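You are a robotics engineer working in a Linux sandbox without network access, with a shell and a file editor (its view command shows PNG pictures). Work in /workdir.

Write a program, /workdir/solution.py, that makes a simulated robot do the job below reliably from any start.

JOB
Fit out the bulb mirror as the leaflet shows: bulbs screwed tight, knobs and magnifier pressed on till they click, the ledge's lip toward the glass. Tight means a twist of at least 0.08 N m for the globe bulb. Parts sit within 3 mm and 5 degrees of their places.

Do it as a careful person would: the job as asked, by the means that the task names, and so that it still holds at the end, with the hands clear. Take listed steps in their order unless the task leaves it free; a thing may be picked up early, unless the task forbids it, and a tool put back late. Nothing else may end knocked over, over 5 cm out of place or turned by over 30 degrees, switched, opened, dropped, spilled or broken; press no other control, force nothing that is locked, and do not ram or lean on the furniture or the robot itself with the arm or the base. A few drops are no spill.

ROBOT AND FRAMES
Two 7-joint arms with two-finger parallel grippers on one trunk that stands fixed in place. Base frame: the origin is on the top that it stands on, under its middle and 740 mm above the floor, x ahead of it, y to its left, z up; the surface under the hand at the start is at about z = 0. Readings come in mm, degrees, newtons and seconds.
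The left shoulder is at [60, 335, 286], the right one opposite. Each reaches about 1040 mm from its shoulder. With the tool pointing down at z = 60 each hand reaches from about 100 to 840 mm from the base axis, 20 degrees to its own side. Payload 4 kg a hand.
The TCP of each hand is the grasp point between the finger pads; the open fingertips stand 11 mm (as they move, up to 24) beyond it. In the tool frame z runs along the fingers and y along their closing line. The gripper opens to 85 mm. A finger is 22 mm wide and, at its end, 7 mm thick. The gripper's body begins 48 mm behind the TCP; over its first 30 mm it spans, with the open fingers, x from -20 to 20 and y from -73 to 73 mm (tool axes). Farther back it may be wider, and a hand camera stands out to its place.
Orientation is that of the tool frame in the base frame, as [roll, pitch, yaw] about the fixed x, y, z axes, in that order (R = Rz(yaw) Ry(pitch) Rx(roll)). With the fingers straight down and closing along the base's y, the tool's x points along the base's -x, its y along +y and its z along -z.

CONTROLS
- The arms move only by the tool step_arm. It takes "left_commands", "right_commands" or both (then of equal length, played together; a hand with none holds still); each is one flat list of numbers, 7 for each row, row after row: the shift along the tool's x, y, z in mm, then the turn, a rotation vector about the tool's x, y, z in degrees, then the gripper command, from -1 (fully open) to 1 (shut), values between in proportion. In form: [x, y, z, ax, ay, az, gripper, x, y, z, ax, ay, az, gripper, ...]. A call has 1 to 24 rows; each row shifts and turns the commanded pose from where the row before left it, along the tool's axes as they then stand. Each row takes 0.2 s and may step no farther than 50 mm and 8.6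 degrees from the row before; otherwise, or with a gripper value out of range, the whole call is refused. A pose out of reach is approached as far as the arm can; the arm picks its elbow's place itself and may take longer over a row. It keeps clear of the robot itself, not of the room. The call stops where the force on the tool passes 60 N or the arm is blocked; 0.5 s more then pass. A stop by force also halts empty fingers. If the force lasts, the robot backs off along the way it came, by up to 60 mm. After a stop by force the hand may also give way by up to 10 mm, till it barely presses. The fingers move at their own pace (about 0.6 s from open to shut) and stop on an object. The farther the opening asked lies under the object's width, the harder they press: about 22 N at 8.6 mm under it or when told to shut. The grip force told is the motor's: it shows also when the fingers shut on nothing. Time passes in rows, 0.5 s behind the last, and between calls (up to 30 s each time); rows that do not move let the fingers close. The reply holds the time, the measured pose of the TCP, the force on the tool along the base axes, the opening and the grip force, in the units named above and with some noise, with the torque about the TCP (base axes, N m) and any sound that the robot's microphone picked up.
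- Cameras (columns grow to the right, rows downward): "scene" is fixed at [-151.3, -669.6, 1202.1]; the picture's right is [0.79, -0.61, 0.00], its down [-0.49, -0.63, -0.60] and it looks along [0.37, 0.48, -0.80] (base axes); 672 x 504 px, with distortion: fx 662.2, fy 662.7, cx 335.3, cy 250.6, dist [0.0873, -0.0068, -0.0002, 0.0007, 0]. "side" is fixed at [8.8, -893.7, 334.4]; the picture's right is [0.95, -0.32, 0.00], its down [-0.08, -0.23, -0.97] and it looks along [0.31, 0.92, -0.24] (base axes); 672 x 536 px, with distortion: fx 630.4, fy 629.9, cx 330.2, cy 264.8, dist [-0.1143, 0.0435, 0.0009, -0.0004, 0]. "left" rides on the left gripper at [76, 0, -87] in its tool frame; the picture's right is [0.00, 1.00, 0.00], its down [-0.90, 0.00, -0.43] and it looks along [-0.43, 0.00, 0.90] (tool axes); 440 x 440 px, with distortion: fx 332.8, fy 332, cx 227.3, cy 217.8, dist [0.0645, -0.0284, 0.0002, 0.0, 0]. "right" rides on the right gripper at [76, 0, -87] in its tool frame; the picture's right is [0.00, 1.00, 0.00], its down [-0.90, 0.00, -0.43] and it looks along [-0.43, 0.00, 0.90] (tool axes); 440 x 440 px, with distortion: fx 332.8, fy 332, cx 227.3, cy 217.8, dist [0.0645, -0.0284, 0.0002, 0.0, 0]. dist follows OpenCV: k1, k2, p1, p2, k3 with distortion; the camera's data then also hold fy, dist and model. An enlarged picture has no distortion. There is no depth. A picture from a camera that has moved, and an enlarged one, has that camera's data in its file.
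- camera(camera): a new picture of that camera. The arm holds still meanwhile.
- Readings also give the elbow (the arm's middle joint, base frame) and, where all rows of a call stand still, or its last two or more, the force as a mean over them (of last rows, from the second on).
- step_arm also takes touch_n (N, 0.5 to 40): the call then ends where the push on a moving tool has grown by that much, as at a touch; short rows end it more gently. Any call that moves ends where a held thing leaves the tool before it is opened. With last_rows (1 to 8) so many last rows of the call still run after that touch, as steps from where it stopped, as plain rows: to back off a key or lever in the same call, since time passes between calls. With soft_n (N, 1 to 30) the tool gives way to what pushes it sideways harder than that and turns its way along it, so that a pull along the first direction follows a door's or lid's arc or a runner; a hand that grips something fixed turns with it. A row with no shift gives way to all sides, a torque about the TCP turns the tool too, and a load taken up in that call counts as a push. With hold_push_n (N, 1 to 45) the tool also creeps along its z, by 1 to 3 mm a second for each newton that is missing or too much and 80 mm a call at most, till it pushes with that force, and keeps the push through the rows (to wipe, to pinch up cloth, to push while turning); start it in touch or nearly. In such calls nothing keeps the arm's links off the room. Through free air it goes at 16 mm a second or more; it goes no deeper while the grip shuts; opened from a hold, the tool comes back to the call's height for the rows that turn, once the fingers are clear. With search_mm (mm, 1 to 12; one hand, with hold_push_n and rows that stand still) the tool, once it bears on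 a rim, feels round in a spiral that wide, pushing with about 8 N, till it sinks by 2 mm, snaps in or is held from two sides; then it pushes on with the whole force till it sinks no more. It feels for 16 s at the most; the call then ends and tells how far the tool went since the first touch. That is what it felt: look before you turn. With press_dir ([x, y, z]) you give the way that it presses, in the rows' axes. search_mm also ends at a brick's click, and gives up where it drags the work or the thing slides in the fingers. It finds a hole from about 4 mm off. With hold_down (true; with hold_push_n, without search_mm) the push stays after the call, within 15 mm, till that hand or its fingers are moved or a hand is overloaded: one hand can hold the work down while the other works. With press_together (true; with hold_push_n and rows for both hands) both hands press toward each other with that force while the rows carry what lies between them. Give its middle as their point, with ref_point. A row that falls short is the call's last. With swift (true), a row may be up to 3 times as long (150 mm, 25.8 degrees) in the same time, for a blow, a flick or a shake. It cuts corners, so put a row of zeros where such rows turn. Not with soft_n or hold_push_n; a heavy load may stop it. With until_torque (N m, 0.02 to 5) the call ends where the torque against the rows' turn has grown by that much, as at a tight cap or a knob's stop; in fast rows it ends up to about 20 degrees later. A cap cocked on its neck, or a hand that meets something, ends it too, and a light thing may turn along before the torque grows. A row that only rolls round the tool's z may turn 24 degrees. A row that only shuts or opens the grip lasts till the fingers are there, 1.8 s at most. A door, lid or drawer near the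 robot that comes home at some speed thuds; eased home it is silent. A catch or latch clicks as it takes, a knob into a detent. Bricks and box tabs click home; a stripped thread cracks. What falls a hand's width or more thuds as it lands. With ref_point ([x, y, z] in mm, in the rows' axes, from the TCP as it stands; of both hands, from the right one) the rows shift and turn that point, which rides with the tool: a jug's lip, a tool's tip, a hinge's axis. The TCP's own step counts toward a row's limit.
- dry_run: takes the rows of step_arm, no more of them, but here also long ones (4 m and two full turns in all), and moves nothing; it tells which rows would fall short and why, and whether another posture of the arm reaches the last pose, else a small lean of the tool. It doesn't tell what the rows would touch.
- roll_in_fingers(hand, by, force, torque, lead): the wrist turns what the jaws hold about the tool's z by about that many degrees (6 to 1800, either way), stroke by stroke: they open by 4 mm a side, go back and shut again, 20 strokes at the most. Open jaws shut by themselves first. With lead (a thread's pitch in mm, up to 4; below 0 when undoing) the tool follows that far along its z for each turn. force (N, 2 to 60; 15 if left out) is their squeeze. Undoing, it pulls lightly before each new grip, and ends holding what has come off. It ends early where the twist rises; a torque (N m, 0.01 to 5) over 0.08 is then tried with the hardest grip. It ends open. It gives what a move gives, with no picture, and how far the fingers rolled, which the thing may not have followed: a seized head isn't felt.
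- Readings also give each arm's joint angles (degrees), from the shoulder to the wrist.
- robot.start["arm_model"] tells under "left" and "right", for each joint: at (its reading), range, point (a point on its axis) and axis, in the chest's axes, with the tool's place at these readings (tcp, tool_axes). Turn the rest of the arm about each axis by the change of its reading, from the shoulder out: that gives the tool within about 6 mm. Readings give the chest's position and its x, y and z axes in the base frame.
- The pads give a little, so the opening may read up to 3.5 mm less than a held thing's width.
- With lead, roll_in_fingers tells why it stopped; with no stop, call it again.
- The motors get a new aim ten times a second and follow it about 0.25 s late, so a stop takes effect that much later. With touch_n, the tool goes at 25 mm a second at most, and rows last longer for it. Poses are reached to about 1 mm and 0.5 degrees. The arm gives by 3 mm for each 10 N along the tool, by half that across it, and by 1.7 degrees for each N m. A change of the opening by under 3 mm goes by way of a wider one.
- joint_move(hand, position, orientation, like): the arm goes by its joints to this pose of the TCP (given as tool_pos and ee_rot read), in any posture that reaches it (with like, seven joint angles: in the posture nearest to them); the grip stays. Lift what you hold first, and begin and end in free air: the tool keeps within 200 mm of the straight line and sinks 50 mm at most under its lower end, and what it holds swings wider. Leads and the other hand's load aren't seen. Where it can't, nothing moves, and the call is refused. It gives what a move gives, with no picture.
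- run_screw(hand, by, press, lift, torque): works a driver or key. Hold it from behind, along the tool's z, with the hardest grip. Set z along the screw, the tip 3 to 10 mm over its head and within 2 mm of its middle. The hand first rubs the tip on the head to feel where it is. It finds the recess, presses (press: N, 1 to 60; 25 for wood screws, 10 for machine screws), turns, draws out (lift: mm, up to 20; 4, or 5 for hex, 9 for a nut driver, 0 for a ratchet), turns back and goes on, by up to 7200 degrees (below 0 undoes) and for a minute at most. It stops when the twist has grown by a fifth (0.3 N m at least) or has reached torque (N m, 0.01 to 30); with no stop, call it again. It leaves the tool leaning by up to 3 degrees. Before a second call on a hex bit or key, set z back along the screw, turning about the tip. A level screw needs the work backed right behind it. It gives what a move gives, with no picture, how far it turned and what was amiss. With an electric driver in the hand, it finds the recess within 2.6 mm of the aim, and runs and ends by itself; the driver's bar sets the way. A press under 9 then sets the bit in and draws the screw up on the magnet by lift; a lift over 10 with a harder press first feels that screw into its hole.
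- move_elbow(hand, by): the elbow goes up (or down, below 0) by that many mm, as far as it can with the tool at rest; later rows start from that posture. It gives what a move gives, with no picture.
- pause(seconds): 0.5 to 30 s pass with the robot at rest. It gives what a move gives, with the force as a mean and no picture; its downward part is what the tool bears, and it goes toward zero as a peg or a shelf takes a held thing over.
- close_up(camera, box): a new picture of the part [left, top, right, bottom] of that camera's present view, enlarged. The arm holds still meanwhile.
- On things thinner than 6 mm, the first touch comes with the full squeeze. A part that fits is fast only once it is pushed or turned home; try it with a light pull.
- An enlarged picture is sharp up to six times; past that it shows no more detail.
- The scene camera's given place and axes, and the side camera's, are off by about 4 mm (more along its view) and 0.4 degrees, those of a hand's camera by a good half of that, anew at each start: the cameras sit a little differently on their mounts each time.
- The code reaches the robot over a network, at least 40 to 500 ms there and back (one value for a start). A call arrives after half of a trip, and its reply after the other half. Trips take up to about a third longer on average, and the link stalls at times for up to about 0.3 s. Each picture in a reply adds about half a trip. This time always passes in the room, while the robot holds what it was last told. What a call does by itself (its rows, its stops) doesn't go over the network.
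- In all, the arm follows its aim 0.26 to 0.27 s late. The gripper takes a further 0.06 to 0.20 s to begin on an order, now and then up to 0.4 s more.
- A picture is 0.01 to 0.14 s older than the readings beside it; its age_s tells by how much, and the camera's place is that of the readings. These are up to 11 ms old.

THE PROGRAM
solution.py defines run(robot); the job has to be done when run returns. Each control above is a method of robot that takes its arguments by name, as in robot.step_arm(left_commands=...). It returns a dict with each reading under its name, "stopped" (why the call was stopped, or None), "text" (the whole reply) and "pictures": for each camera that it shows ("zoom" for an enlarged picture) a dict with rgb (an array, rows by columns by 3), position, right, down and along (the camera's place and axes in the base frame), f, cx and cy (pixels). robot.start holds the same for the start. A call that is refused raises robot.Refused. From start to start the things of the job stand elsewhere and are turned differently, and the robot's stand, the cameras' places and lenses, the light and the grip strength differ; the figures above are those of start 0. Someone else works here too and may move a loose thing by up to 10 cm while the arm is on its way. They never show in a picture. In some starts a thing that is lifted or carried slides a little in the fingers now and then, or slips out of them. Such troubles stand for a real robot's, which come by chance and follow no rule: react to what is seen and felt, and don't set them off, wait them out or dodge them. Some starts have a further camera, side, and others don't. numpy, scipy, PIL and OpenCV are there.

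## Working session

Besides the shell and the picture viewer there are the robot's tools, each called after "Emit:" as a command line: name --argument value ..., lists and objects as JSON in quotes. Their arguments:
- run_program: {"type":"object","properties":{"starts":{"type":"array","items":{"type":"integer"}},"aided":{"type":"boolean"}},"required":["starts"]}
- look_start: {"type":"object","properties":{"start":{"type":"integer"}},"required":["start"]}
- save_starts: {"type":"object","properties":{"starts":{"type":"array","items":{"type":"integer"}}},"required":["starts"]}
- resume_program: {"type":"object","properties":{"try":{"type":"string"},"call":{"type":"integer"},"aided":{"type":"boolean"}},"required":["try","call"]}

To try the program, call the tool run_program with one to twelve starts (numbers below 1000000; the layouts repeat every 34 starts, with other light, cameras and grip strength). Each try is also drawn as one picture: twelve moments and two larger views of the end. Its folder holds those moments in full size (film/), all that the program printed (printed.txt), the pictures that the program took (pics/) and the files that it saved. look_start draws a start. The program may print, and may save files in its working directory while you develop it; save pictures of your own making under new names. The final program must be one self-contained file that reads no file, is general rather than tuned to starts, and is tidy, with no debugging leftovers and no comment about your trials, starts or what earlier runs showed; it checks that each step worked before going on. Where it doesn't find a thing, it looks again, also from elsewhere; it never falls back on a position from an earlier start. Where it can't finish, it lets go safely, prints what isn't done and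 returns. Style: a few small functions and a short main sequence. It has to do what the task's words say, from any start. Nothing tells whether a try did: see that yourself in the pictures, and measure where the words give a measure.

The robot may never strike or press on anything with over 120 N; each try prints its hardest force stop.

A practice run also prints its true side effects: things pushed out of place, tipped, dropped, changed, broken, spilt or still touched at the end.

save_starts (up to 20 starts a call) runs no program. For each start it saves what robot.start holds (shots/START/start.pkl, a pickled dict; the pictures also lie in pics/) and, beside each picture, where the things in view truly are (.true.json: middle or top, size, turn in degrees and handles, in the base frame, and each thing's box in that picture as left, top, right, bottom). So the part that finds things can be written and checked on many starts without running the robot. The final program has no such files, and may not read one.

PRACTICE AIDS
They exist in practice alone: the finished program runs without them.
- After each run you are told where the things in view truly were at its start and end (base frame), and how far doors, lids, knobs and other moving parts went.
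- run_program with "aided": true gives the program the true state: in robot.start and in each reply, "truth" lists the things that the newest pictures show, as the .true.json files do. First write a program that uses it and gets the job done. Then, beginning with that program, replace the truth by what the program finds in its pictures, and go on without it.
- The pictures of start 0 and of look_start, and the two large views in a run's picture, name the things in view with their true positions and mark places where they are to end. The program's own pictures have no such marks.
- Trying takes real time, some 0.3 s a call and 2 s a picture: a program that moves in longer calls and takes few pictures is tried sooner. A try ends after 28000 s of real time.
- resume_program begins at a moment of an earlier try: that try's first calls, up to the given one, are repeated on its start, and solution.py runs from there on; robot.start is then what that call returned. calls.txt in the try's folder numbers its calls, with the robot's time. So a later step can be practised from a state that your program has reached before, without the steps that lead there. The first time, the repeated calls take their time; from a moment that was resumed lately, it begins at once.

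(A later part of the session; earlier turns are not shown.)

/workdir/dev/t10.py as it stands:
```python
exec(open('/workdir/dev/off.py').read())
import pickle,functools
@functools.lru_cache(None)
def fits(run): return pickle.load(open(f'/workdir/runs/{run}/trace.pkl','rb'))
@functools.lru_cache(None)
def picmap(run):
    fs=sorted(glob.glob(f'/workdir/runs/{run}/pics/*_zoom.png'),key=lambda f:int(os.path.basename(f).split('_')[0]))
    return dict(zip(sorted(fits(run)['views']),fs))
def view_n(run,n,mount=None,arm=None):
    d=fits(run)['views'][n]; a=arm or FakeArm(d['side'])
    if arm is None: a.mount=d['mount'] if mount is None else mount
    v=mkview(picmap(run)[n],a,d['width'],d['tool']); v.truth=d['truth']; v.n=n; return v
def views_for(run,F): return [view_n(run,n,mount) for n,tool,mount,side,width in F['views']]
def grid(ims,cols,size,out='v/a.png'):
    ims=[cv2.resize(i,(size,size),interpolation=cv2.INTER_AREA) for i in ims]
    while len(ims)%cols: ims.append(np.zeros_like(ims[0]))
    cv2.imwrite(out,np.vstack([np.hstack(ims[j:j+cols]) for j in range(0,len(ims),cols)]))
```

View /workdir/runs/024_start415894/film.png

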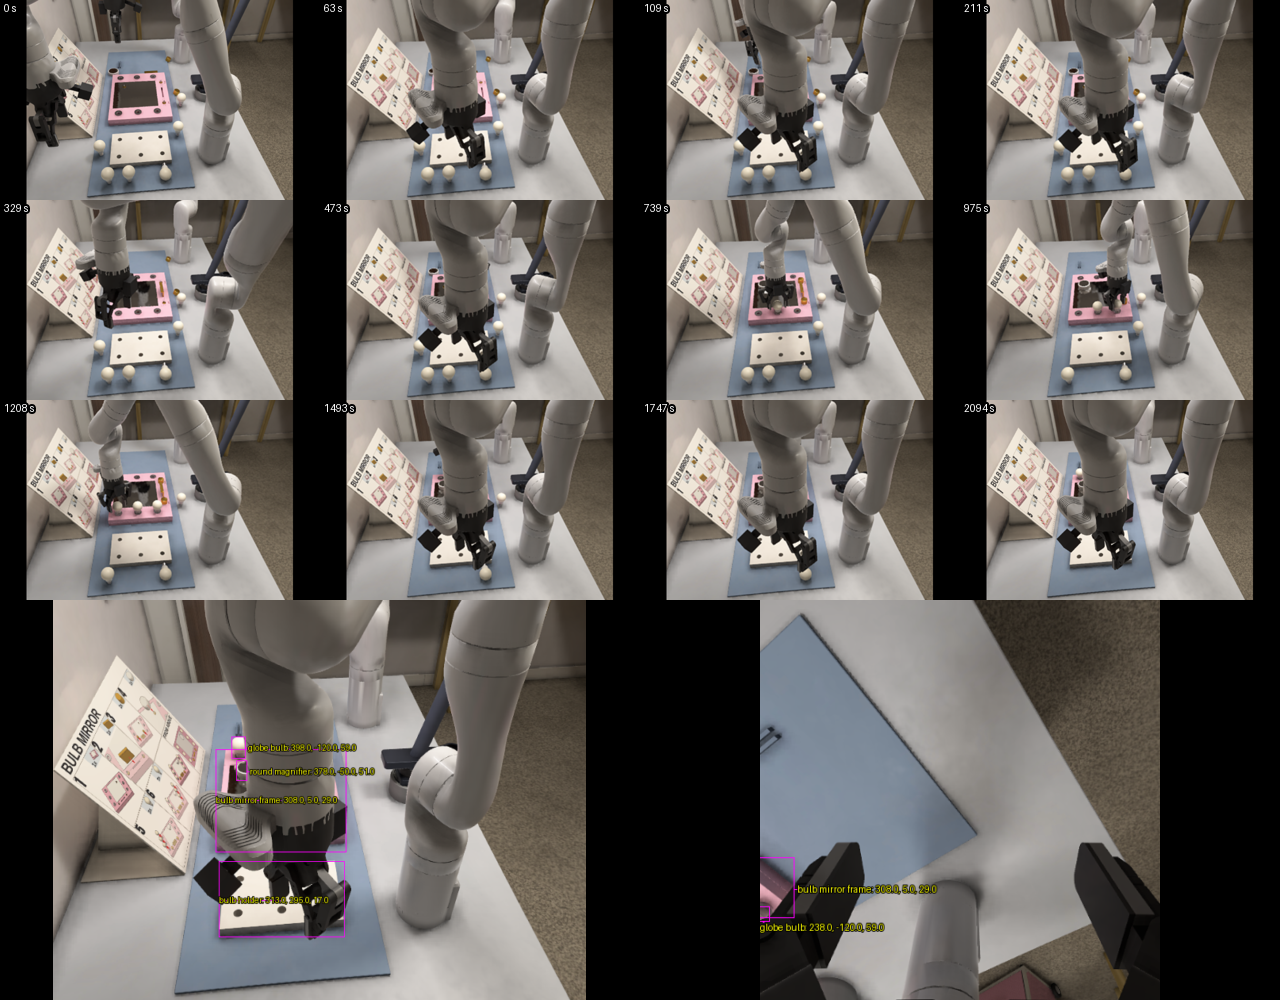

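Emit:
run_program --starts '[70969,629785,67439,690668,230454,554065,759083,593427,477403,351002,519724,653391]'

```text
start 70969: the program ran to its end; ended at 1960 s after 770 calls; force stops 0; side effects: none; picture: runs/025_start70969/film.png
truly, at the start (base frame, mm): bulb mirror frame middle [300.0, 7.0, 29.0], turned 8.0 degrees; phone ledge middle [336.0, -337.0, 13.0], turned 82.0 degrees; globe bulb middle [164.0, 266.0, 41.0], turned 100.0 degrees; globe bulb middle [324.0, 466.0, 41.0], turned 126.0 degrees; globe bulb middle [178.0, 463.0, 41.0], turned -61.0 degrees; globe bulb middle [451.0, 444.0, 41.0], turned -128.0 degrees; globe bulb middle [282.0, 218.0, 41.0], turned -177.0 degrees; globe bulb middle [432.0, 295.0, 41.0], turned 59.0 degrees; dimmer knob middle [451.0, -294.0, 16.0], turned -169.0 degrees; dimmer knob middle [176.0, -250.0, 16.0], turned 115.0 degrees; round magnifier middle [270.0, -329.0, 15.0], turned 156.0 degrees; bulb mirror leaflet middle [593.0, 55.0, 133.0], turned -90.0 degrees; blue work board middle [313.0, 55.0, 8.0], turned -90.0 degrees; bulb holder middle [313.0, 345.0, 17.0], turned -90.0 degrees
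truly, at the end (base frame, mm): bulb mirror frame middle [300.0, 8.0, 29.0], turned 8.0 degrees; phone ledge middle [313.0, -90.0, 47.0], turned 8.0 degrees; globe bulb middle [164.0, 81.0, 59.0], turned 93.0 degrees; globe bulb middle [433.0, -45.0, 59.0], turned 59.0 degrees; globe bulb middle [412.0, 113.0, 59.0], turned 129.0 degrees; globe bulb middle [175.0, 1.0, 59.0], turned -133.0 degrees; globe bulb middle [422.0, 34.0, 59.0], turned 132.0 degrees; globe bulb middle [185.0, -78.0, 59.0], turned 23.0 degrees; dimmer knob middle [239.0, -105.0, 52.0], turned -103.0 degrees; dimmer knob middle [388.0, -86.0, 52.0], turned 126.0 degrees; round magnifier middle [345.0, 84.0, 51.0], turned -107.0 degrees; bulb holder middle [313.0, 345.0, 17.0], turned -90.0 degrees
The mirror is fitted out.

start 629785: the program ran to its end; ended at 2120 s after 833 calls; force stops 0; side effects: none; picture: runs/025_start629785/film.png
truly, at the start (base frame, mm): bulb mirror frame middle [279.0, -71.0, 29.0], turned 26.0 degrees; phone ledge middle [208.0, -448.0, 13.0], turned 109.0 degrees; globe bulb middle [408.0, 381.0, 41.0], turned 48.0 degrees; globe bulb middle [322.0, 159.0, 41.0], turned -79.0 degrees; globe bulb middle [211.0, 194.0, 41.0], turned -54.0 degrees; globe bulb middle [244.0, 264.0, 41.0], turned 98.0 degrees; globe bulb middle [414.0, 166.0, 41.0], turned 172.0 degrees; globe bulb middle [516.0, 222.0, 41.0], turned 1.0 degrees; dimmer knob middle [362.0, -316.0, 16.0], turned 92.0 degrees; dimmer knob middle [542.0, -287.0, 14.0], turned -88.0 degrees; round magnifier middle [409.0, -407.0, 15.0], turned 164.0 degrees; bulb holder middle [363.0, 245.0, 17.0], turned -90.0 degrees; bulb mirror leaflet middle [643.0, -45.0, 133.0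], turned -90.0 degrees; blue work board middle [363.0, -45.0, 8.0], turned -90.0 degrees; dressing table light button middle [738.0, -480.0, 363.0], slid to -0.0 (shut 0.0, open 3.0); ceiling light button middle [738.0, -540.0, 363.0], slid to -0.0 (shut 0.0, open 3.0)
truly, at the end (base frame, mm): bulb mirror frame middle [278.0, -72.0, 29.0], turned 25.0 degrees; phone ledge middle [320.0, -162.0, 47.0], turned 25.0 degrees; globe bulb middle [161.0, -116.0, 59.0], turned 15.0 degrees; globe bulb middle [421.0, -81.0, 59.0], turned -113.0 degrees; globe bulb middle [387.0, -9.0, 59.0], turned -42.0 degrees; globe bulb middle [126.0, -44.0, 59.0], turned 152.0 degrees; globe bulb middle [352.0, 63.0, 59.0], turned 123.0 degrees; globe bulb middle [195.0, -188.0, 59.0], turned 55.0 degrees; dimmer knob middle [255.0, -198.0, 52.0], turned 131.0 degrees; dimmer knob middle [390.0, -133.0, 52.0], turned 95.0 degrees; round magnifier middle [298.0, 15.0, 51.0], turned -4.0 degrees; bulb holder middle [363.0, 245.0, 17.0], turned -90.0 degrees
truly, parts that move: dressing table light button slides from 0 (shut) to 3 (open) mm: -0 at the start, -0 to -0 on the way, -0 at the end; ceiling light button slides from 0 (shut) to 3 (open) mm: -0 at the start, -0 to -0 on the way, -0 at the end
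The mirror is fitted out.

start 67439: the program ran to its end; ended at 2109 s after 874 calls; force stops 0; side effects: none; picture: runs/025_start67439/film.png
truly, at the start (base frame, mm): bulb mirror frame middle [358.0, -95.0, 29.0], turned -90.0 degrees; phone ledge middle [247.0, -487.0, 13.0], turned -10.0 degrees; globe bulb middle [308.0, 294.0, 41.0], turned -164.0 degrees; globe bulb middle [182.0, 71.0, 35.0], turned 92.0 degrees; globe bulb middle [545.0, 203.0, 35.0], turned -106.0 degrees; globe bulb middle [397.0, 301.0, 41.0], turned 16.0 degrees; globe bulb middle [178.0, -25.0, 35.0], turned 177.0 degrees; globe bulb middle [239.0, 218.0, 41.0], turned -63.0 degrees; dimmer knob middle [187.0, -76.0, 14.0], turned -19.0 degrees; dimmer knob middle [215.0, -412.0, 16.0], turned -23.0 degrees; round magnifier middle [400.0, -487.0, 15.0], turned -74.0 degrees; bulb holder middle [363.0, 195.0, 17.0], turned -90.0 degrees; bulb mirror leaflet middle [650.0, -79.0, 133.0], turned -89.0 degrees; blue work board middle [363.0, -95.0, 8.0], turned -90.0 degrees
truly, at the end (base frame, mm): bulb mirror frame middle [359.0, -95.0, 29.0], turned -90.0 degrees; phone ledge middle [259.0, -96.0, 47.0], turned -90.0 degrees; globe bulb middle [289.0, 30.0, 59.0], turned 166.0 degrees; globe bulb middle [288.0, -220.0, 59.0], turned 62.0 degrees; globe bulb middle [368.0, -220.0, 59.0], turned -76.0 degrees; globe bulb middle [369.0, 30.0, 59.0], turned -12.0 degrees; globe bulb middle [448.0, -221.0, 59.0], turned -175.0 degrees; globe bulb middle [449.0, 29.0, 59.0], turned -92.0 degrees; dimmer knob middle [255.0, -170.0, 52.0], turned 27.0 degrees; dimmer knob middle [255.0, -20.0, 52.0], turned 128.0 degrees; round magnifier middle [429.0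, -151.0, 51.0], turned 60.0 degrees; bulb holder middle [363.0, 195.0, 17.0], turned -90.0 degrees
Looking again: no bulb is to be seen that a hand can take.
The mirror is fitted out.

start 690668: the program ran to its end; ended at 2191 s after 935 calls; force stops 0; side effects: none; picture: runs/025_start690668/film.png
truly, at the start (base frame, mm): bulb mirror frame middle [250.0, -24.0, 28.0], turned 166.0 degrees; phone ledge middle [218.0, -238.0, 13.0], turned -70.0 degrees; globe bulb middle [350.0, 183.0, 41.0], turned -111.0 degrees; globe bulb middle [298.0, 433.0, 41.0], turned 107.0 degrees; globe bulb middle [522.0, 369.0, 41.0], turned -38.0 degrees; globe bulb middle [498.0, 69.0, 41.0], turned -18.0 degrees; globe bulb middle [429.0, 401.0, 21.0], turned -8.0 degrees; globe bulb middle [202.0, 356.0, 41.0], turned -99.0 degrees; dimmer knob middle [235.0, -328.0, 16.0], turned -111.0 degrees; dimmer knob middle [524.0, -318.0, 16.0], turned -106.0 degrees; round magnifier middle [490.0, -176.0, 15.0], turned -112.0 degrees; blue work board middle [363.0, 5.0, 8.0], turned -90.0 degrees; bulb holder middle [363.0, 295.0, 17.0], turned -90.0 degrees; bulb mirror leaflet middle [647.0, -9.0, 133.0], turned -90.0 degrees
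truly, at the end (base frame, mm): bulb mirror frame middle [249.0, -24.0, 28.0], turned 167.0 degrees; phone ledge middle [272.0, 73.0, 46.0], turned 167.0 degrees; globe bulb middle [368.0, -62.0, 60.0], turned 162.0 degrees; globe bulb middle [143.0, 73.0, 57.0], turned 50.0 degrees; globe bulb middle [386.0, 16.0, 60.0], turned -124.0 degrees; globe bulb middle [349.0, -140.0, 59.0], turned -8.0 degrees; globe bulb middle [106.0, -82.0, 56.0], turned 77.0 degrees; globe bulb middle [124.0, -5.0, 57.0], turned -46.0 degrees; dimmer knob middle [346.0, 60.0, 52.0], turned -10.0 degrees; round magnifier middle [179.0, -79.0, 49.0], turned 53.0 degrees; bulb holder middle [363.0, 295.0, 17.0], turned -90.0 degrees
Looking again: the right hand missed the knob.
The mirror is fitted out.

start 230454: the program ran to its end; ended at 2487 s after 956 calls; force stops 0; side effects: none; picture: runs/025_start230454/film.png
truly, at the start (base frame, mm): bulb mirror frame middle [285.0, 39.0, 28.0], turned 87.0 degrees; phone ledge middle [488.0, -164.0, 13.0], turned -29.0 degrees; globe bulb middle [334.0, 462.0, 41.0], turned -45.0 degrees; globe bulb middle [396.0, 248.0, 41.0], turned 177.0 degrees; globe bulb middle [496.0, 451.0, 41.0], turned 92.0 degrees; globe bulb middle [222.0, 362.0, 41.0], turned 69.0 degrees; globe bulb middle [178.0, 246.0, 35.0], turned -137.0 degrees; globe bulb middle [512.0, 377.0, 41.0], turned 8.0 degrees; dimmer knob middle [487.0, -12.0, 16.0], turned -44.0 degrees; dimmer knob middle [375.0, -342.0, 16.0], turned 2.0 degrees; round magnifier middle [240.0, -302.0, 15.0], turned 82.0 degrees; blue work board middle [363.0, 55.0, 8.0], turned -90.0 degrees; bulb holder middle [363.0, 345.0, 17.0], turned -90.0 degrees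; bulb mirror leaflet middle [650.0, 40.0, 133.0], turned -90.0 degrees
truly, at the end (base frame, mm): bulb mirror frame middle [284.0, 39.0, 28.0], turned 87.0 degrees; phone ledge middle [383.0, 34.0, 47.0], turned 87.0 degrees; globe bulb middle [360.0, 160.0, 59.0], turned 171.0 degrees; globe bulb middle [280.0, 164.0, 58.0], turned 11.0 degrees; globe bulb middle [187.0, -81.0, 57.0], turned 90.0 degrees; globe bulb middle [347.0, -89.0, 59.0], turned -16.0 degrees; globe bulb middle [200.0, 169.0, 58.0], turned -139.0 degrees; globe bulb middle [267.0, -85.0, 58.0], turned -38.0 degrees; dimmer knob middle [384.0, -41.0, 52.0], turned 56.0 degrees; dimmer knob middle [391.0, 109.0, 52.0], turned -29.0 degrees; round magnifier middle [216.0, 98.0, 49.0], turned -14.0 degrees; bulb holder middle [363.0, 345.0, 17.0], turned -90.0 degrees
truly, parts that move: dressing table light button slides from 0 (shut) to 3 (open) mm: -0 at the start, -0 to -0 on the way, -0 at the end; ceiling light button slides from 0 (shut) to 3 (open) mm: -0 at the start, -0 to -0 on the way, -0 at the end
Looking again: the right hand missed the knob.
The mirror is fitted out.

start 554065: the program ran to its end; ended at 2191 s after 876 calls; force stops 0; side effects: none; picture: runs/025_start554065/film.png
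truly, at the start (base frame, mm): bulb mirror frame middle [308.0, 55.0, 29.0], turned -90.0 degrees; phone ledge middle [272.0, -139.0, 13.0], turned -5.0 degrees; globe bulb middle [265.0, 247.0, 31.0], turned 171.0 degrees; globe bulb middle [134.0, 265.0, 35.0], turned -28.0 degrees; globe bulb middle [154.0, 370.0, 41.0], turned -150.0 degrees; globe bulb middle [132.0, 25.0, 19.0], turned 113.0 degrees; globe bulb middle [334.0, 446.0, 41.0], turned -148.0 degrees; globe bulb middle [454.0, 432.0, 41.0], turned -23.0 degrees; dimmer knob middle [196.0, -156.0, 16.0], turned -72.0 degrees; dimmer knob middle [150.0, -342.0, 16.0], turned 12.0 degrees; round magnifier middle [404.0, -305.0, 15.0], turned -78.0 degrees; bulb holder middle [313.0, 345.0, 17.0], turned -90.0 degrees; bulb mirror leaflet middle [593.0, 55.0, 133.0], turned -90.0 degrees; blue work board middle [313.0, 55.0, 8.0], turned -90.0 degrees
truly, at the end (base frame, mm): bulb mirror frame middle [308.0, 54.0, 29.0], turned -90.0 degrees; phone ledge middle [208.0, 54.0, 47.0], turned -91.0 degrees; globe bulb middle [238.0, -71.0, 59.0], turned 46.0 degrees; globe bulb middle [318.0, -71.0, 59.0], turned -40.0 degrees; globe bulb middle [398.0, 179.0, 59.0], turned -120.0 degrees; globe bulb middle [398.0, -71.0, 59.0], turned -104.0 degrees; globe bulb middle [238.0, 179.0, 59.0], turned 152.0 degrees; globe bulb middle [318.0, 179.0, 59.0], turned -67.0 degrees; dimmer knob middle [204.0, -21.0, 52.0], turned -67.0 degrees; dimmer knob middle [204.0, 129.0, 52.0], turned -115.0 degrees; round magnifier middle [378.0, -1.0, 51.0], turned -48.0 degrees; bulb holder middle [313.0, 347.0, 17.0], turned -91.0 degrees; ceiling light button middle [688.0, -440.0, 363.0], slid to -0.0 (shut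 0.0, open 3.0); dressing table light button middle [688.0, -380.0, 363.0], slid to -0.0 (shut 0.0, open 3.0)
truly, parts that move: ceiling light button slides from 0 (shut) to 3 (open) mm: -0 at the start, -0 to -0 on the way, -0 at the end; dressing table light button slides from 0 (shut) to 3 (open) mm: -0 at the start, -0 to -0 on the way, -0 at the end
Looking again: the left hand missed the knob.
The mirror is fitted out.

start 759083: the program ran to its end; ended at 2159 s after 812 calls; force stops 0; side effects: none; picture: runs/025_start759083/film.png
truly, at the start (base frame, mm): bulb mirror frame middle [379.0, 72.0, 29.0], turned 85.0 degrees; phone ledge middle [509.0, -208.0, 13.0], turned -50.0 degrees; globe bulb middle [199.0, 252.0, 41.0], turned -8.0 degrees; globe bulb middle [299.0, 477.0, 41.0], turned 151.0 degrees; globe bulb middle [228.0, 335.0, 41.0], turned 97.0 degrees; globe bulb middle [183.0, 176.0, 20.0], turned -69.0 degrees; globe bulb middle [543.0, 357.0, 35.0], turned 123.0 degrees; globe bulb middle [367.0, 469.0, 41.0], turned -171.0 degrees; dimmer knob middle [183.0, -44.0, 14.0], turned 2.0 degrees; dimmer knob middle [488.0, -321.0, 16.0], turned 55.0 degrees; round magnifier middle [267.0, -315.0, 15.0], turned -165.0 degrees; blue work board middle [363.0, 55.0, 8.0], turned -90.0 degrees; bulb mirror leaflet middle [643.0, 55.0, 133.0], turned -90.0 degrees; bulb holder middle [363.0, 345.0, 17.0], turned -90.0 degrees
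truly, at the end (base frame, mm): bulb mirror frame middle [380.0, 71.0, 29.0], turned 85.0 degrees; phone ledge middle [479.0, 63.0, 47.0], turned 85.0 degrees; globe bulb middle [380.0, 196.0, 59.0], turned -55.0 degrees; globe bulb middle [460.0, 190.0, 59.0], turned 103.0 degrees; globe bulb middle [359.0, -53.0, 59.0], turned 110.0 degrees; globe bulb middle [300.0, 203.0, 59.0], turned -58.0 degrees; globe bulb middle [439.0, -60.0, 59.0], turned 29.0 degrees; globe bulb middle [279.0, -46.0, 59.0], turned -131.0 degrees; dimmer knob middle [489.0, 137.0, 52.0], turned -109.0 degrees; dimmer knob middle [477.0, -13.0, 52.0], turned 42.0 degrees; round magnifier middle [314.0, 132.0, 51.0], turned -38.0 degrees; bulb holder middle [363.0, 345.0, 17.0], turned -90.0 degrees
truly, parts that move: dressing table light button slides from 0 (shut) to 3 (open) mm: -0 at the start, -0 to -0 on the way, -0 at the end; ceiling light button slides from 0 (shut) to 3 (open) mm: -0 at the start, -0 to -0 on the way, -0 at the end
The mirror is fitted out.

start 593427: the program ran to its end; ended at 2236 s after 826 calls; force stops 0; side effects: none; picture: runs/025_start593427/film.png
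truly, at the start (base frame, mm): bulb mirror frame middle [292.0, 88.0, 29.0], turned -94.0 degrees; phone ledge middle [198.0, -189.0, 13.0], turned 89.0 degrees; globe bulb middle [199.0, 379.0, 41.0], turned -13.0 degrees; globe bulb middle [199.0, 465.0, 41.0], turned -179.0 degrees; globe bulb middle [475.0, 308.0, 41.0], turned -168.0 degrees; globe bulb middle [489.0, 228.0, 41.0], turned 4.0 degrees; globe bulb middle [369.0, 476.0, 41.0], turned 169.0 degrees; globe bulb middle [450.0, 488.0, 41.0], turned 174.0 degrees; dimmer knob middle [517.0, -61.0, 16.0], turned 99.0 degrees; dimmer knob middle [308.0, -255.0, 16.0], turned 86.0 degrees; round magnifier middle [451.0, -281.0, 15.0], turned 158.0 degrees; blue work board middle [363.0, 105.0, 8.0], turned -90.0 degrees; bulb holder middle [363.0, 395.0, 17.0], turned -90.0 degrees; bulb mirror leaflet middle [643.0, 105.0, 133.0], turned -90.0 degrees
truly, at the end (base frame, mm): bulb mirror frame middle [293.0, 89.0, 29.0], turned -94.0 degrees; phone ledge middle [194.0, 96.0, 47.0], turned -94.0 degrees; globe bulb middle [295.0, -36.0, 59.0], turned -2.0 degrees; globe bulb middle [374.0, -42.0, 59.0], turned -166.0 degrees; globe bulb middle [312.0, 213.0, 60.0], turned 114.0 degrees; globe bulb middle [391.0, 208.0, 60.0], turned 19.0 degrees; globe bulb middle [232.0, 218.0, 59.0], turned -163.0 degrees; globe bulb middle [215.0, -31.0, 59.0], turned 35.0 degrees; dimmer knob middle [194.0, 171.0, 52.0], turned 59.0 degrees; dimmer knob middle [184.0, 21.0, 52.0], turned 124.0 degrees; round magnifier middle [359.0, 29.0, 51.0], turned -57.0 degrees; bulb holder middle [363.0, 395.0, 17.0], turned -90.0 degrees
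truly, parts that move: dressing table light button slides from 0 (shut) to 3 (open) mm: -0 at the start, -0 to -0 on the way, -0 at the end
The mirror is fitted out.

start 477403: the program ran to its end; ended at 2107 s after 820 calls; force stops 0; side effects: none; picture: runs/025_start477403/film.png
truly, at the start (base frame, mm): bulb mirror frame middle [249.0, -66.0, 28.0], turned -16.0 degrees; phone ledge middle [315.0, -309.0, 13.0], turned -131.0 degrees; globe bulb middle [228.0, 280.0, 41.0], turned 46.0 degrees; globe bulb middle [505.0, 256.0, 41.0], turned -128.0 degrees; globe bulb middle [201.0, 200.0, 41.0], turned -140.0 degrees; globe bulb middle [212.0, 137.0, 22.0], turned 136.0 degrees; globe bulb middle [480.0, 156.0, 41.0], turned 102.0 degrees; globe bulb middle [369.0, 343.0, 41.0], turned -45.0 degrees; dimmer knob middle [492.0, -262.0, 16.0], turned -85.0 degrees; dimmer knob middle [592.0, -368.0, 10.0], turned -172.0 degrees; round magnifier middle [368.0, -403.0, 15.0], turned -132.0 degrees; bulb mirror leaflet middle [643.0, -45.0, 133.0], turned -90.0 degrees; bulb holder middle [363.0, 245.0, 17.0], turned -90.0 degrees; blue work board middle [363.0, -45.0, 8.0], turned -90.0 degrees
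truly, at the end (base frame, mm): bulb mirror frame middle [249.0, -66.0, 28.0], turned -16.0 degrees; phone ledge middle [222.0, -162.0, 45.0], turned -15.0 degrees; globe bulb middle [152.0, 54.0, 57.0], turned 76.0 degrees; globe bulb middle [109.0, -100.0, 56.0], turned -100.0 degrees; globe bulb middle [350.0, -167.0, 60.0], turned -153.0 degrees; globe bulb middle [393.0, -13.0, 60.0], turned -73.0 degrees; globe bulb middle [372.0, -90.0, 60.0], turned 86.0 degrees; globe bulb middle [131.0, -23.0, 57.0], turned -31.0 degrees; dimmer knob middle [149.0, -146.0, 50.0], turned 7.0 degrees; dimmer knob middle [293.0, -187.0, 51.0], turned -109.0 degrees; round magnifier middle [321.0, -14.0, 51.0], turned 46.0 degrees; bulb holder middle [363.0, 245.0, 17.0], turned -90.0 degrees
The mirror is fitted out.

start 351002: the program ran to its end; ended at 2190 s after 924 calls; force stops 0; side effects: none; picture: runs/025_start351002/film.png
truly, at the start (base frame, mm): bulb mirror frame middle [279.0, -49.0, 29.0], turned 69.0 degrees; phone ledge middle [376.0, -463.0, 13.0], turned 74.0 degrees; globe bulb middle [377.0, 366.0, 41.0], turned 35.0 degrees; globe bulb middle [205.0, 317.0, 41.0], turned 153.0 degrees; globe bulb middle [506.0, 4.0, 41.0], turned -89.0 degrees; globe bulb middle [245.0, 207.0, 41.0], turned 18.0 degrees; globe bulb middle [182.0, 227.0, 35.0], turned 3.0 degrees; globe bulb middle [511.0, 226.0, 41.0], turned 124.0 degrees; dimmer knob middle [182.0, -333.0, 13.0], turned -96.0 degrees; dimmer knob middle [179.0, -280.0, 13.0], turned -69.0 degrees; round magnifier middle [648.0, -320.0, 9.0], turned 149.0 degrees; bulb holder middle [363.0, 245.0, 17.0], turned -90.0 degrees; bulb mirror leaflet middle [643.0,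 -45.0, 133.0], turned -90.0 degrees; blue work board middle [363.0, -45.0, 8.0], turned -90.0 degrees; dressing table light button middle [738.0, -480.0, 363.0], slid to -0.0 (shut 0.0, open 3.0)
truly, at the end (base frame, mm): bulb mirror frame middle [279.0, -50.0, 29.0], turned 68.0 degrees; phone ledge middle [371.0, -87.0, 47.0], turned 68.0 degrees; globe bulb middle [224.0, -163.0, 59.0], turned -45.0 degrees; globe bulb middle [315.0, 70.0, 59.0], turned 71.0 degrees; globe bulb middle [298.0, -192.0, 59.0], turned 175.0 degrees; globe bulb middle [390.0, 41.0, 59.0], turned -78.0 degrees; globe bulb middle [241.0, 99.0, 59.0], turned 11.0 degrees; globe bulb middle [149.0, -133.0, 59.0], turned 57.0 degrees; dimmer knob middle [348.0, -158.0, 52.0], turned -90.0 degrees; dimmer knob middle [403.0, -18.0, 52.0], turned -63.0 degrees; round magnifier middle [234.0, 27.0, 51.0], turned -129.0 degrees; bulb holder middle [363.0, 245.0, 17.0], turned -90.0 degrees
truly, parts that move: dressing table light button slides from 0 (shut) to 3 (open) mm: -0 at the start, -0 to -0 on the way, -0 at the end; ceiling light button slides from 0 (shut) to 3 (open) mm: -0 at the start, -0 to -0 on the way, -0 at the end
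Looking again: no bulb is to be seen that a hand can take.
The mirror is fitted out.

start 519724: the program ran to its end; ended at 2296 s after 931 calls; force stops 0; side effects: none; picture: runs/025_start519724/film.png
truly, at the start (base frame, mm): bulb mirror frame middle [260.0, -94.0, 28.0], turned -12.0 degrees; phone ledge middle [402.0, -296.0, 9.0], turned 71.0 degrees; globe bulb middle [349.0, 361.0, 41.0], turned -129.0 degrees; globe bulb middle [364.0, 140.0, 41.0], turned 34.0 degrees; globe bulb middle [239.0, 125.0, 41.0], turned -134.0 degrees; globe bulb middle [478.0, 380.0, 41.0], turned -36.0 degrees; globe bulb middle [280.0, 347.0, 41.0], turned -169.0 degrees; globe bulb middle [495.0, 198.0, 41.0], turned -168.0 degrees; dimmer knob middle [344.0, -294.0, 16.0], turned -110.0 degrees; dimmer knob middle [349.0, -433.0, 16.0], turned -90.0 degrees; round magnifier middle [263.0, -359.0, 15.0], turned -34.0 degrees; bulb holder middle [351.0, 260.0, 17.0], turned -90.0 degrees; blue work board middle [350.0, -30.0, 8.0], turned -90.0 degrees; bulb mirror leaflet middle [643.0, -45.0, 133.0], turned -90.0 degrees
truly, at the end (base frame, mm): bulb mirror frame middle [258.0, -94.0, 28.0], turned -11.0 degrees; phone ledge middle [238.0, -192.0, 46.0], turned -11.0 degrees; globe bulb middle [137.0, -59.0, 57.0], turned 141.0 degrees; globe bulb middle [121.0, -138.0, 57.0], turned -50.0 degrees; globe bulb middle [382.0, -109.0, 60.0], turned -129.0 degrees; globe bulb middle [366.0, -187.0, 60.0], turned -76.0 degrees; globe bulb middle [153.0, 19.0, 57.0], turned 151.0 degrees; globe bulb middle [398.0, -31.0, 60.0], turned -74.0 degrees; dimmer knob middle [311.0, -211.0, 52.0], turned -141.0 degrees; dimmer knob middle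 [164.0, -181.0, 50.0], turned -116.0 degrees; round magnifier middle [326.0, -36.0, 51.0], turned -63.0 degrees; bulb holder middle [351.0, 260.0, 17.0], turned -90.0 degrees
Looking again: the right hand missed the knob.
The mirror is fitted out.

start 653391: the program ran to its end; ended at 2338 s after 882 calls; force stops 0; side effects: none; picture: runs/025_start653391/film.png
truly, at the start (base frame, mm): bulb mirror frame middle [358.0, 5.0, 29.0], turned -90.0 degrees; phone ledge middle [413.0, -211.0, 13.0], turned -54.0 degrees; globe bulb middle [425.0, 203.0, 41.0], turned 78.0 degrees; globe bulb middle [434.0, 423.0, 41.0], turned -77.0 degrees; globe bulb middle [533.0, 271.0, 29.0], turned -153.0 degrees; globe bulb middle [264.0, 427.0, 41.0], turned 25.0 degrees; globe bulb middle [540.0, 229.0, 19.0], turned -43.0 degrees; globe bulb middle [178.0, 271.0, 35.0], turned 163.0 degrees; dimmer knob middle [385.0, -365.0, 16.0], turned 139.0 degrees; dimmer knob middle [197.0, -152.0, 16.0], turned 170.0 degrees; round magnifier middle [541.0, -343.0, 14.0], turned -130.0 degrees; bulb holder middle [363.0, 295.0, 17.0], turned -90.0 degrees; bulb mirror leaflet middle [643.0, 5.0, 133.0], turned -90.0 degrees; blue work board middle [363.0, 5.0, 8.0], turned -90.0 degrees; dressing table light button middle [738.0, -430.0, 363.0], slid to -0.0 (shut 0.0, open 3.0); ceiling light button middle [738.0, -490.0, 363.0], slid to -0.0 (shut 0.0, open 3.0)
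truly, at the end (base frame, mm): bulb mirror frame middle [359.0, 5.0, 29.0], turned -90.0 degrees; phone ledge middle [259.0, 4.0, 47.0], turned -90.0 degrees; globe bulb middle [288.0, 129.0, 59.0], turned 125.0 degrees; globe bulb middle [368.0, 130.0, 59.0], turned -14.0 degrees; globe bulb middle [449.0, -120.0, 59.0], turned -121.0 degrees; globe bulb middle [369.0, -120.0, 59.0], turned -5.0 degrees; globe bulb middle [289.0, -121.0, 59.0], turned -68.0 degrees; globe bulb middle [448.0, 130.0, 59.0], turned -120.0 degrees; dimmer knob middle [255.0, 79.0, 52.0], turned 121.0 degrees; dimmer knob middle [255.0, -71.0, 52.0], turned 53.0 degrees; round magnifier middle [429.0, -50.0, 51.0], turned -56.0 degrees; bulb holder middle [363.0, 295.0, 17.0], turned -90.0 degrees
truly, parts that move: dressing table light button slides from 0 (shut) to 3 (open) mm: -0 at the start, -0 to -0 on the way, -0 at the end; ceiling light button slides from 0 (shut) to 3 (open) mm: -0 at the start, -0 to -0 on the way, -0 at the end
Looking again: the knob slipped from the right hand.
The mirror is fitted out.
```

```bash
cd /workdir && md5sum solution.py && ls && sed -n 1,60p tools/check.py && sed -n 1,60p tools/seat.py
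```

```text
34a03d7eaf547d8b2c6405c80561cbac  solution.py
build.sh
dev
pics
runs
shots
solution.py
src
src_013
src_017
src_018
src_020
src_021
src_023
start0
tools
v
"""end positions (as told after a run) against the seats: lines 'start | fx fy yaw | ledge x y z yaw | bulbs | knobs | magnifier'"""
import sys, numpy as np
SEAT=dict(l=[(0,-104.5,47)],b=[(x,y,59) for x in(-125,125) for y in(5,-75,85)],k=[(-75,-109,52),(75,-109,52)],m=[(55,65,51)])
for line in sys.stdin:
    s,*g=[x.split() for x in line.split('|')]; f,l,b,k,m=[np.array(x,float) for x in g]
    a=np.radians(f[2]); P=[];Q=[];N={}
    for n,pts in dict(l=l[:3].reshape(-1,3),b=b.reshape(-1,3),k=k.reshape(-1,3),m=m.reshape(-1,3)).items():
        used=set()
        for p in pts:
            loc=complex(*(p[:2]-f[:2]))*np.exp(-1j*a)-5j
            j=int(np.argmin([abs(loc-complex(*q[:2])) for q in SEAT[n]])); used.add(j); P.append((loc.real,loc.imag,p[2])); Q.append(SEAT[n][j])
        N[n]=len(used)
    P,Q=np.array(P),np.array(Q,float); zp,zq=P[:,0]+1j*P[:,1],Q[:,0]+1j*Q[:,1]
    r=np.clip(np.angle((zq.conj()*zp).sum()),-.0087,.0087); side=abs(zp*np.exp(-1j*r)-zq).max()   # yaw is told to 1 degree
    A=np.c_[Q[:,:2],np.ones(len(Q))]; dz=P[:,2]-Q[:,2]; c=np.linalg.lstsq(A,dz,rcond=None)[0]
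    print(s[0],N,f'sideways<={side:.1f} height<={abs(dz-A@c).max()+max(c[2],0):.1f} (frame slope {np.degrees(np.hypot(*c[:2])):.1f})',f'ledge turn {(l[3]-f[2]+180)%360-180:.0f}' if len(l) else 'ledge not listed')
"""measure one seated part in a run's last pictures that show it: seat.py run shape x y z(origin) [yaw]"""
import sys; A=sys.argv[1:]; sys.argv=sys.argv[:1]
exec(open('/workdir/dev/t10.py').read())
shape={'bulb':BULB,'knob':KNOB,'magnifier':MAGNIFIER,'ledge':LEDGE}[A[1]]; p=np.array(A[2:5],float); T=shift(*p)@turn(z=float(A[5]) if len(A)>5 else 0)
V=[]
for f in sorted(glob.glob(f'runs/{A[0]}/pics/*_zoom.png'),key=lambda f:-int(os.path.basename(f).split('_')[0])):
    v=mkview(f,FakeArm('x')); px=v.pixels(p+20*directions(20))[0]
    if v.sees(px).all(): V.append(v)
    if len(V)==2: break
W,ag=fit(V,shape.sunk(41.2-p[2]),T,(4,4,6,2,2,2))
print([os.path.basename(v.file) for v in V],'off (uncalibrated camera)',difference(T,W),'agreement',round(ag,2))
grid([draw(v,[(shape.sunk(41.2-p[2]),T)],1) for v in V],2,440)
```

```bash
cd /workdir && ls -d */025_* 2>/dev/null; ls tries 2>/dev/null | tail -20
```

```text
runs/025_start230454
runs/025_start351002
runs/025_start477403
runs/025_start519724
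runs/025_start554065
runs/025_start593427
runs/025_start629785
runs/025_start653391
runs/025_start67439
runs/025_start690668
runs/025_start70969
runs/025_start759083
```

```bash
cd /workdir && python3 tools/seat.py 025_start690668 knob 199 95 50.3; ls runs/025_start690668; cat runs/025_start690668/printed.txt | tail -30
```

```text
['909_zoom.png', '905_zoom.png'] off (uncalibrated camera) [-1.38 -0.78 -1.36  1.15 -0.26  0.08] agreement 0.6
calls.txt
film
film.png
pics
printed.txt
solution.py
Looking again: the right hand missed the knob.
The mirror is fitted out.
```

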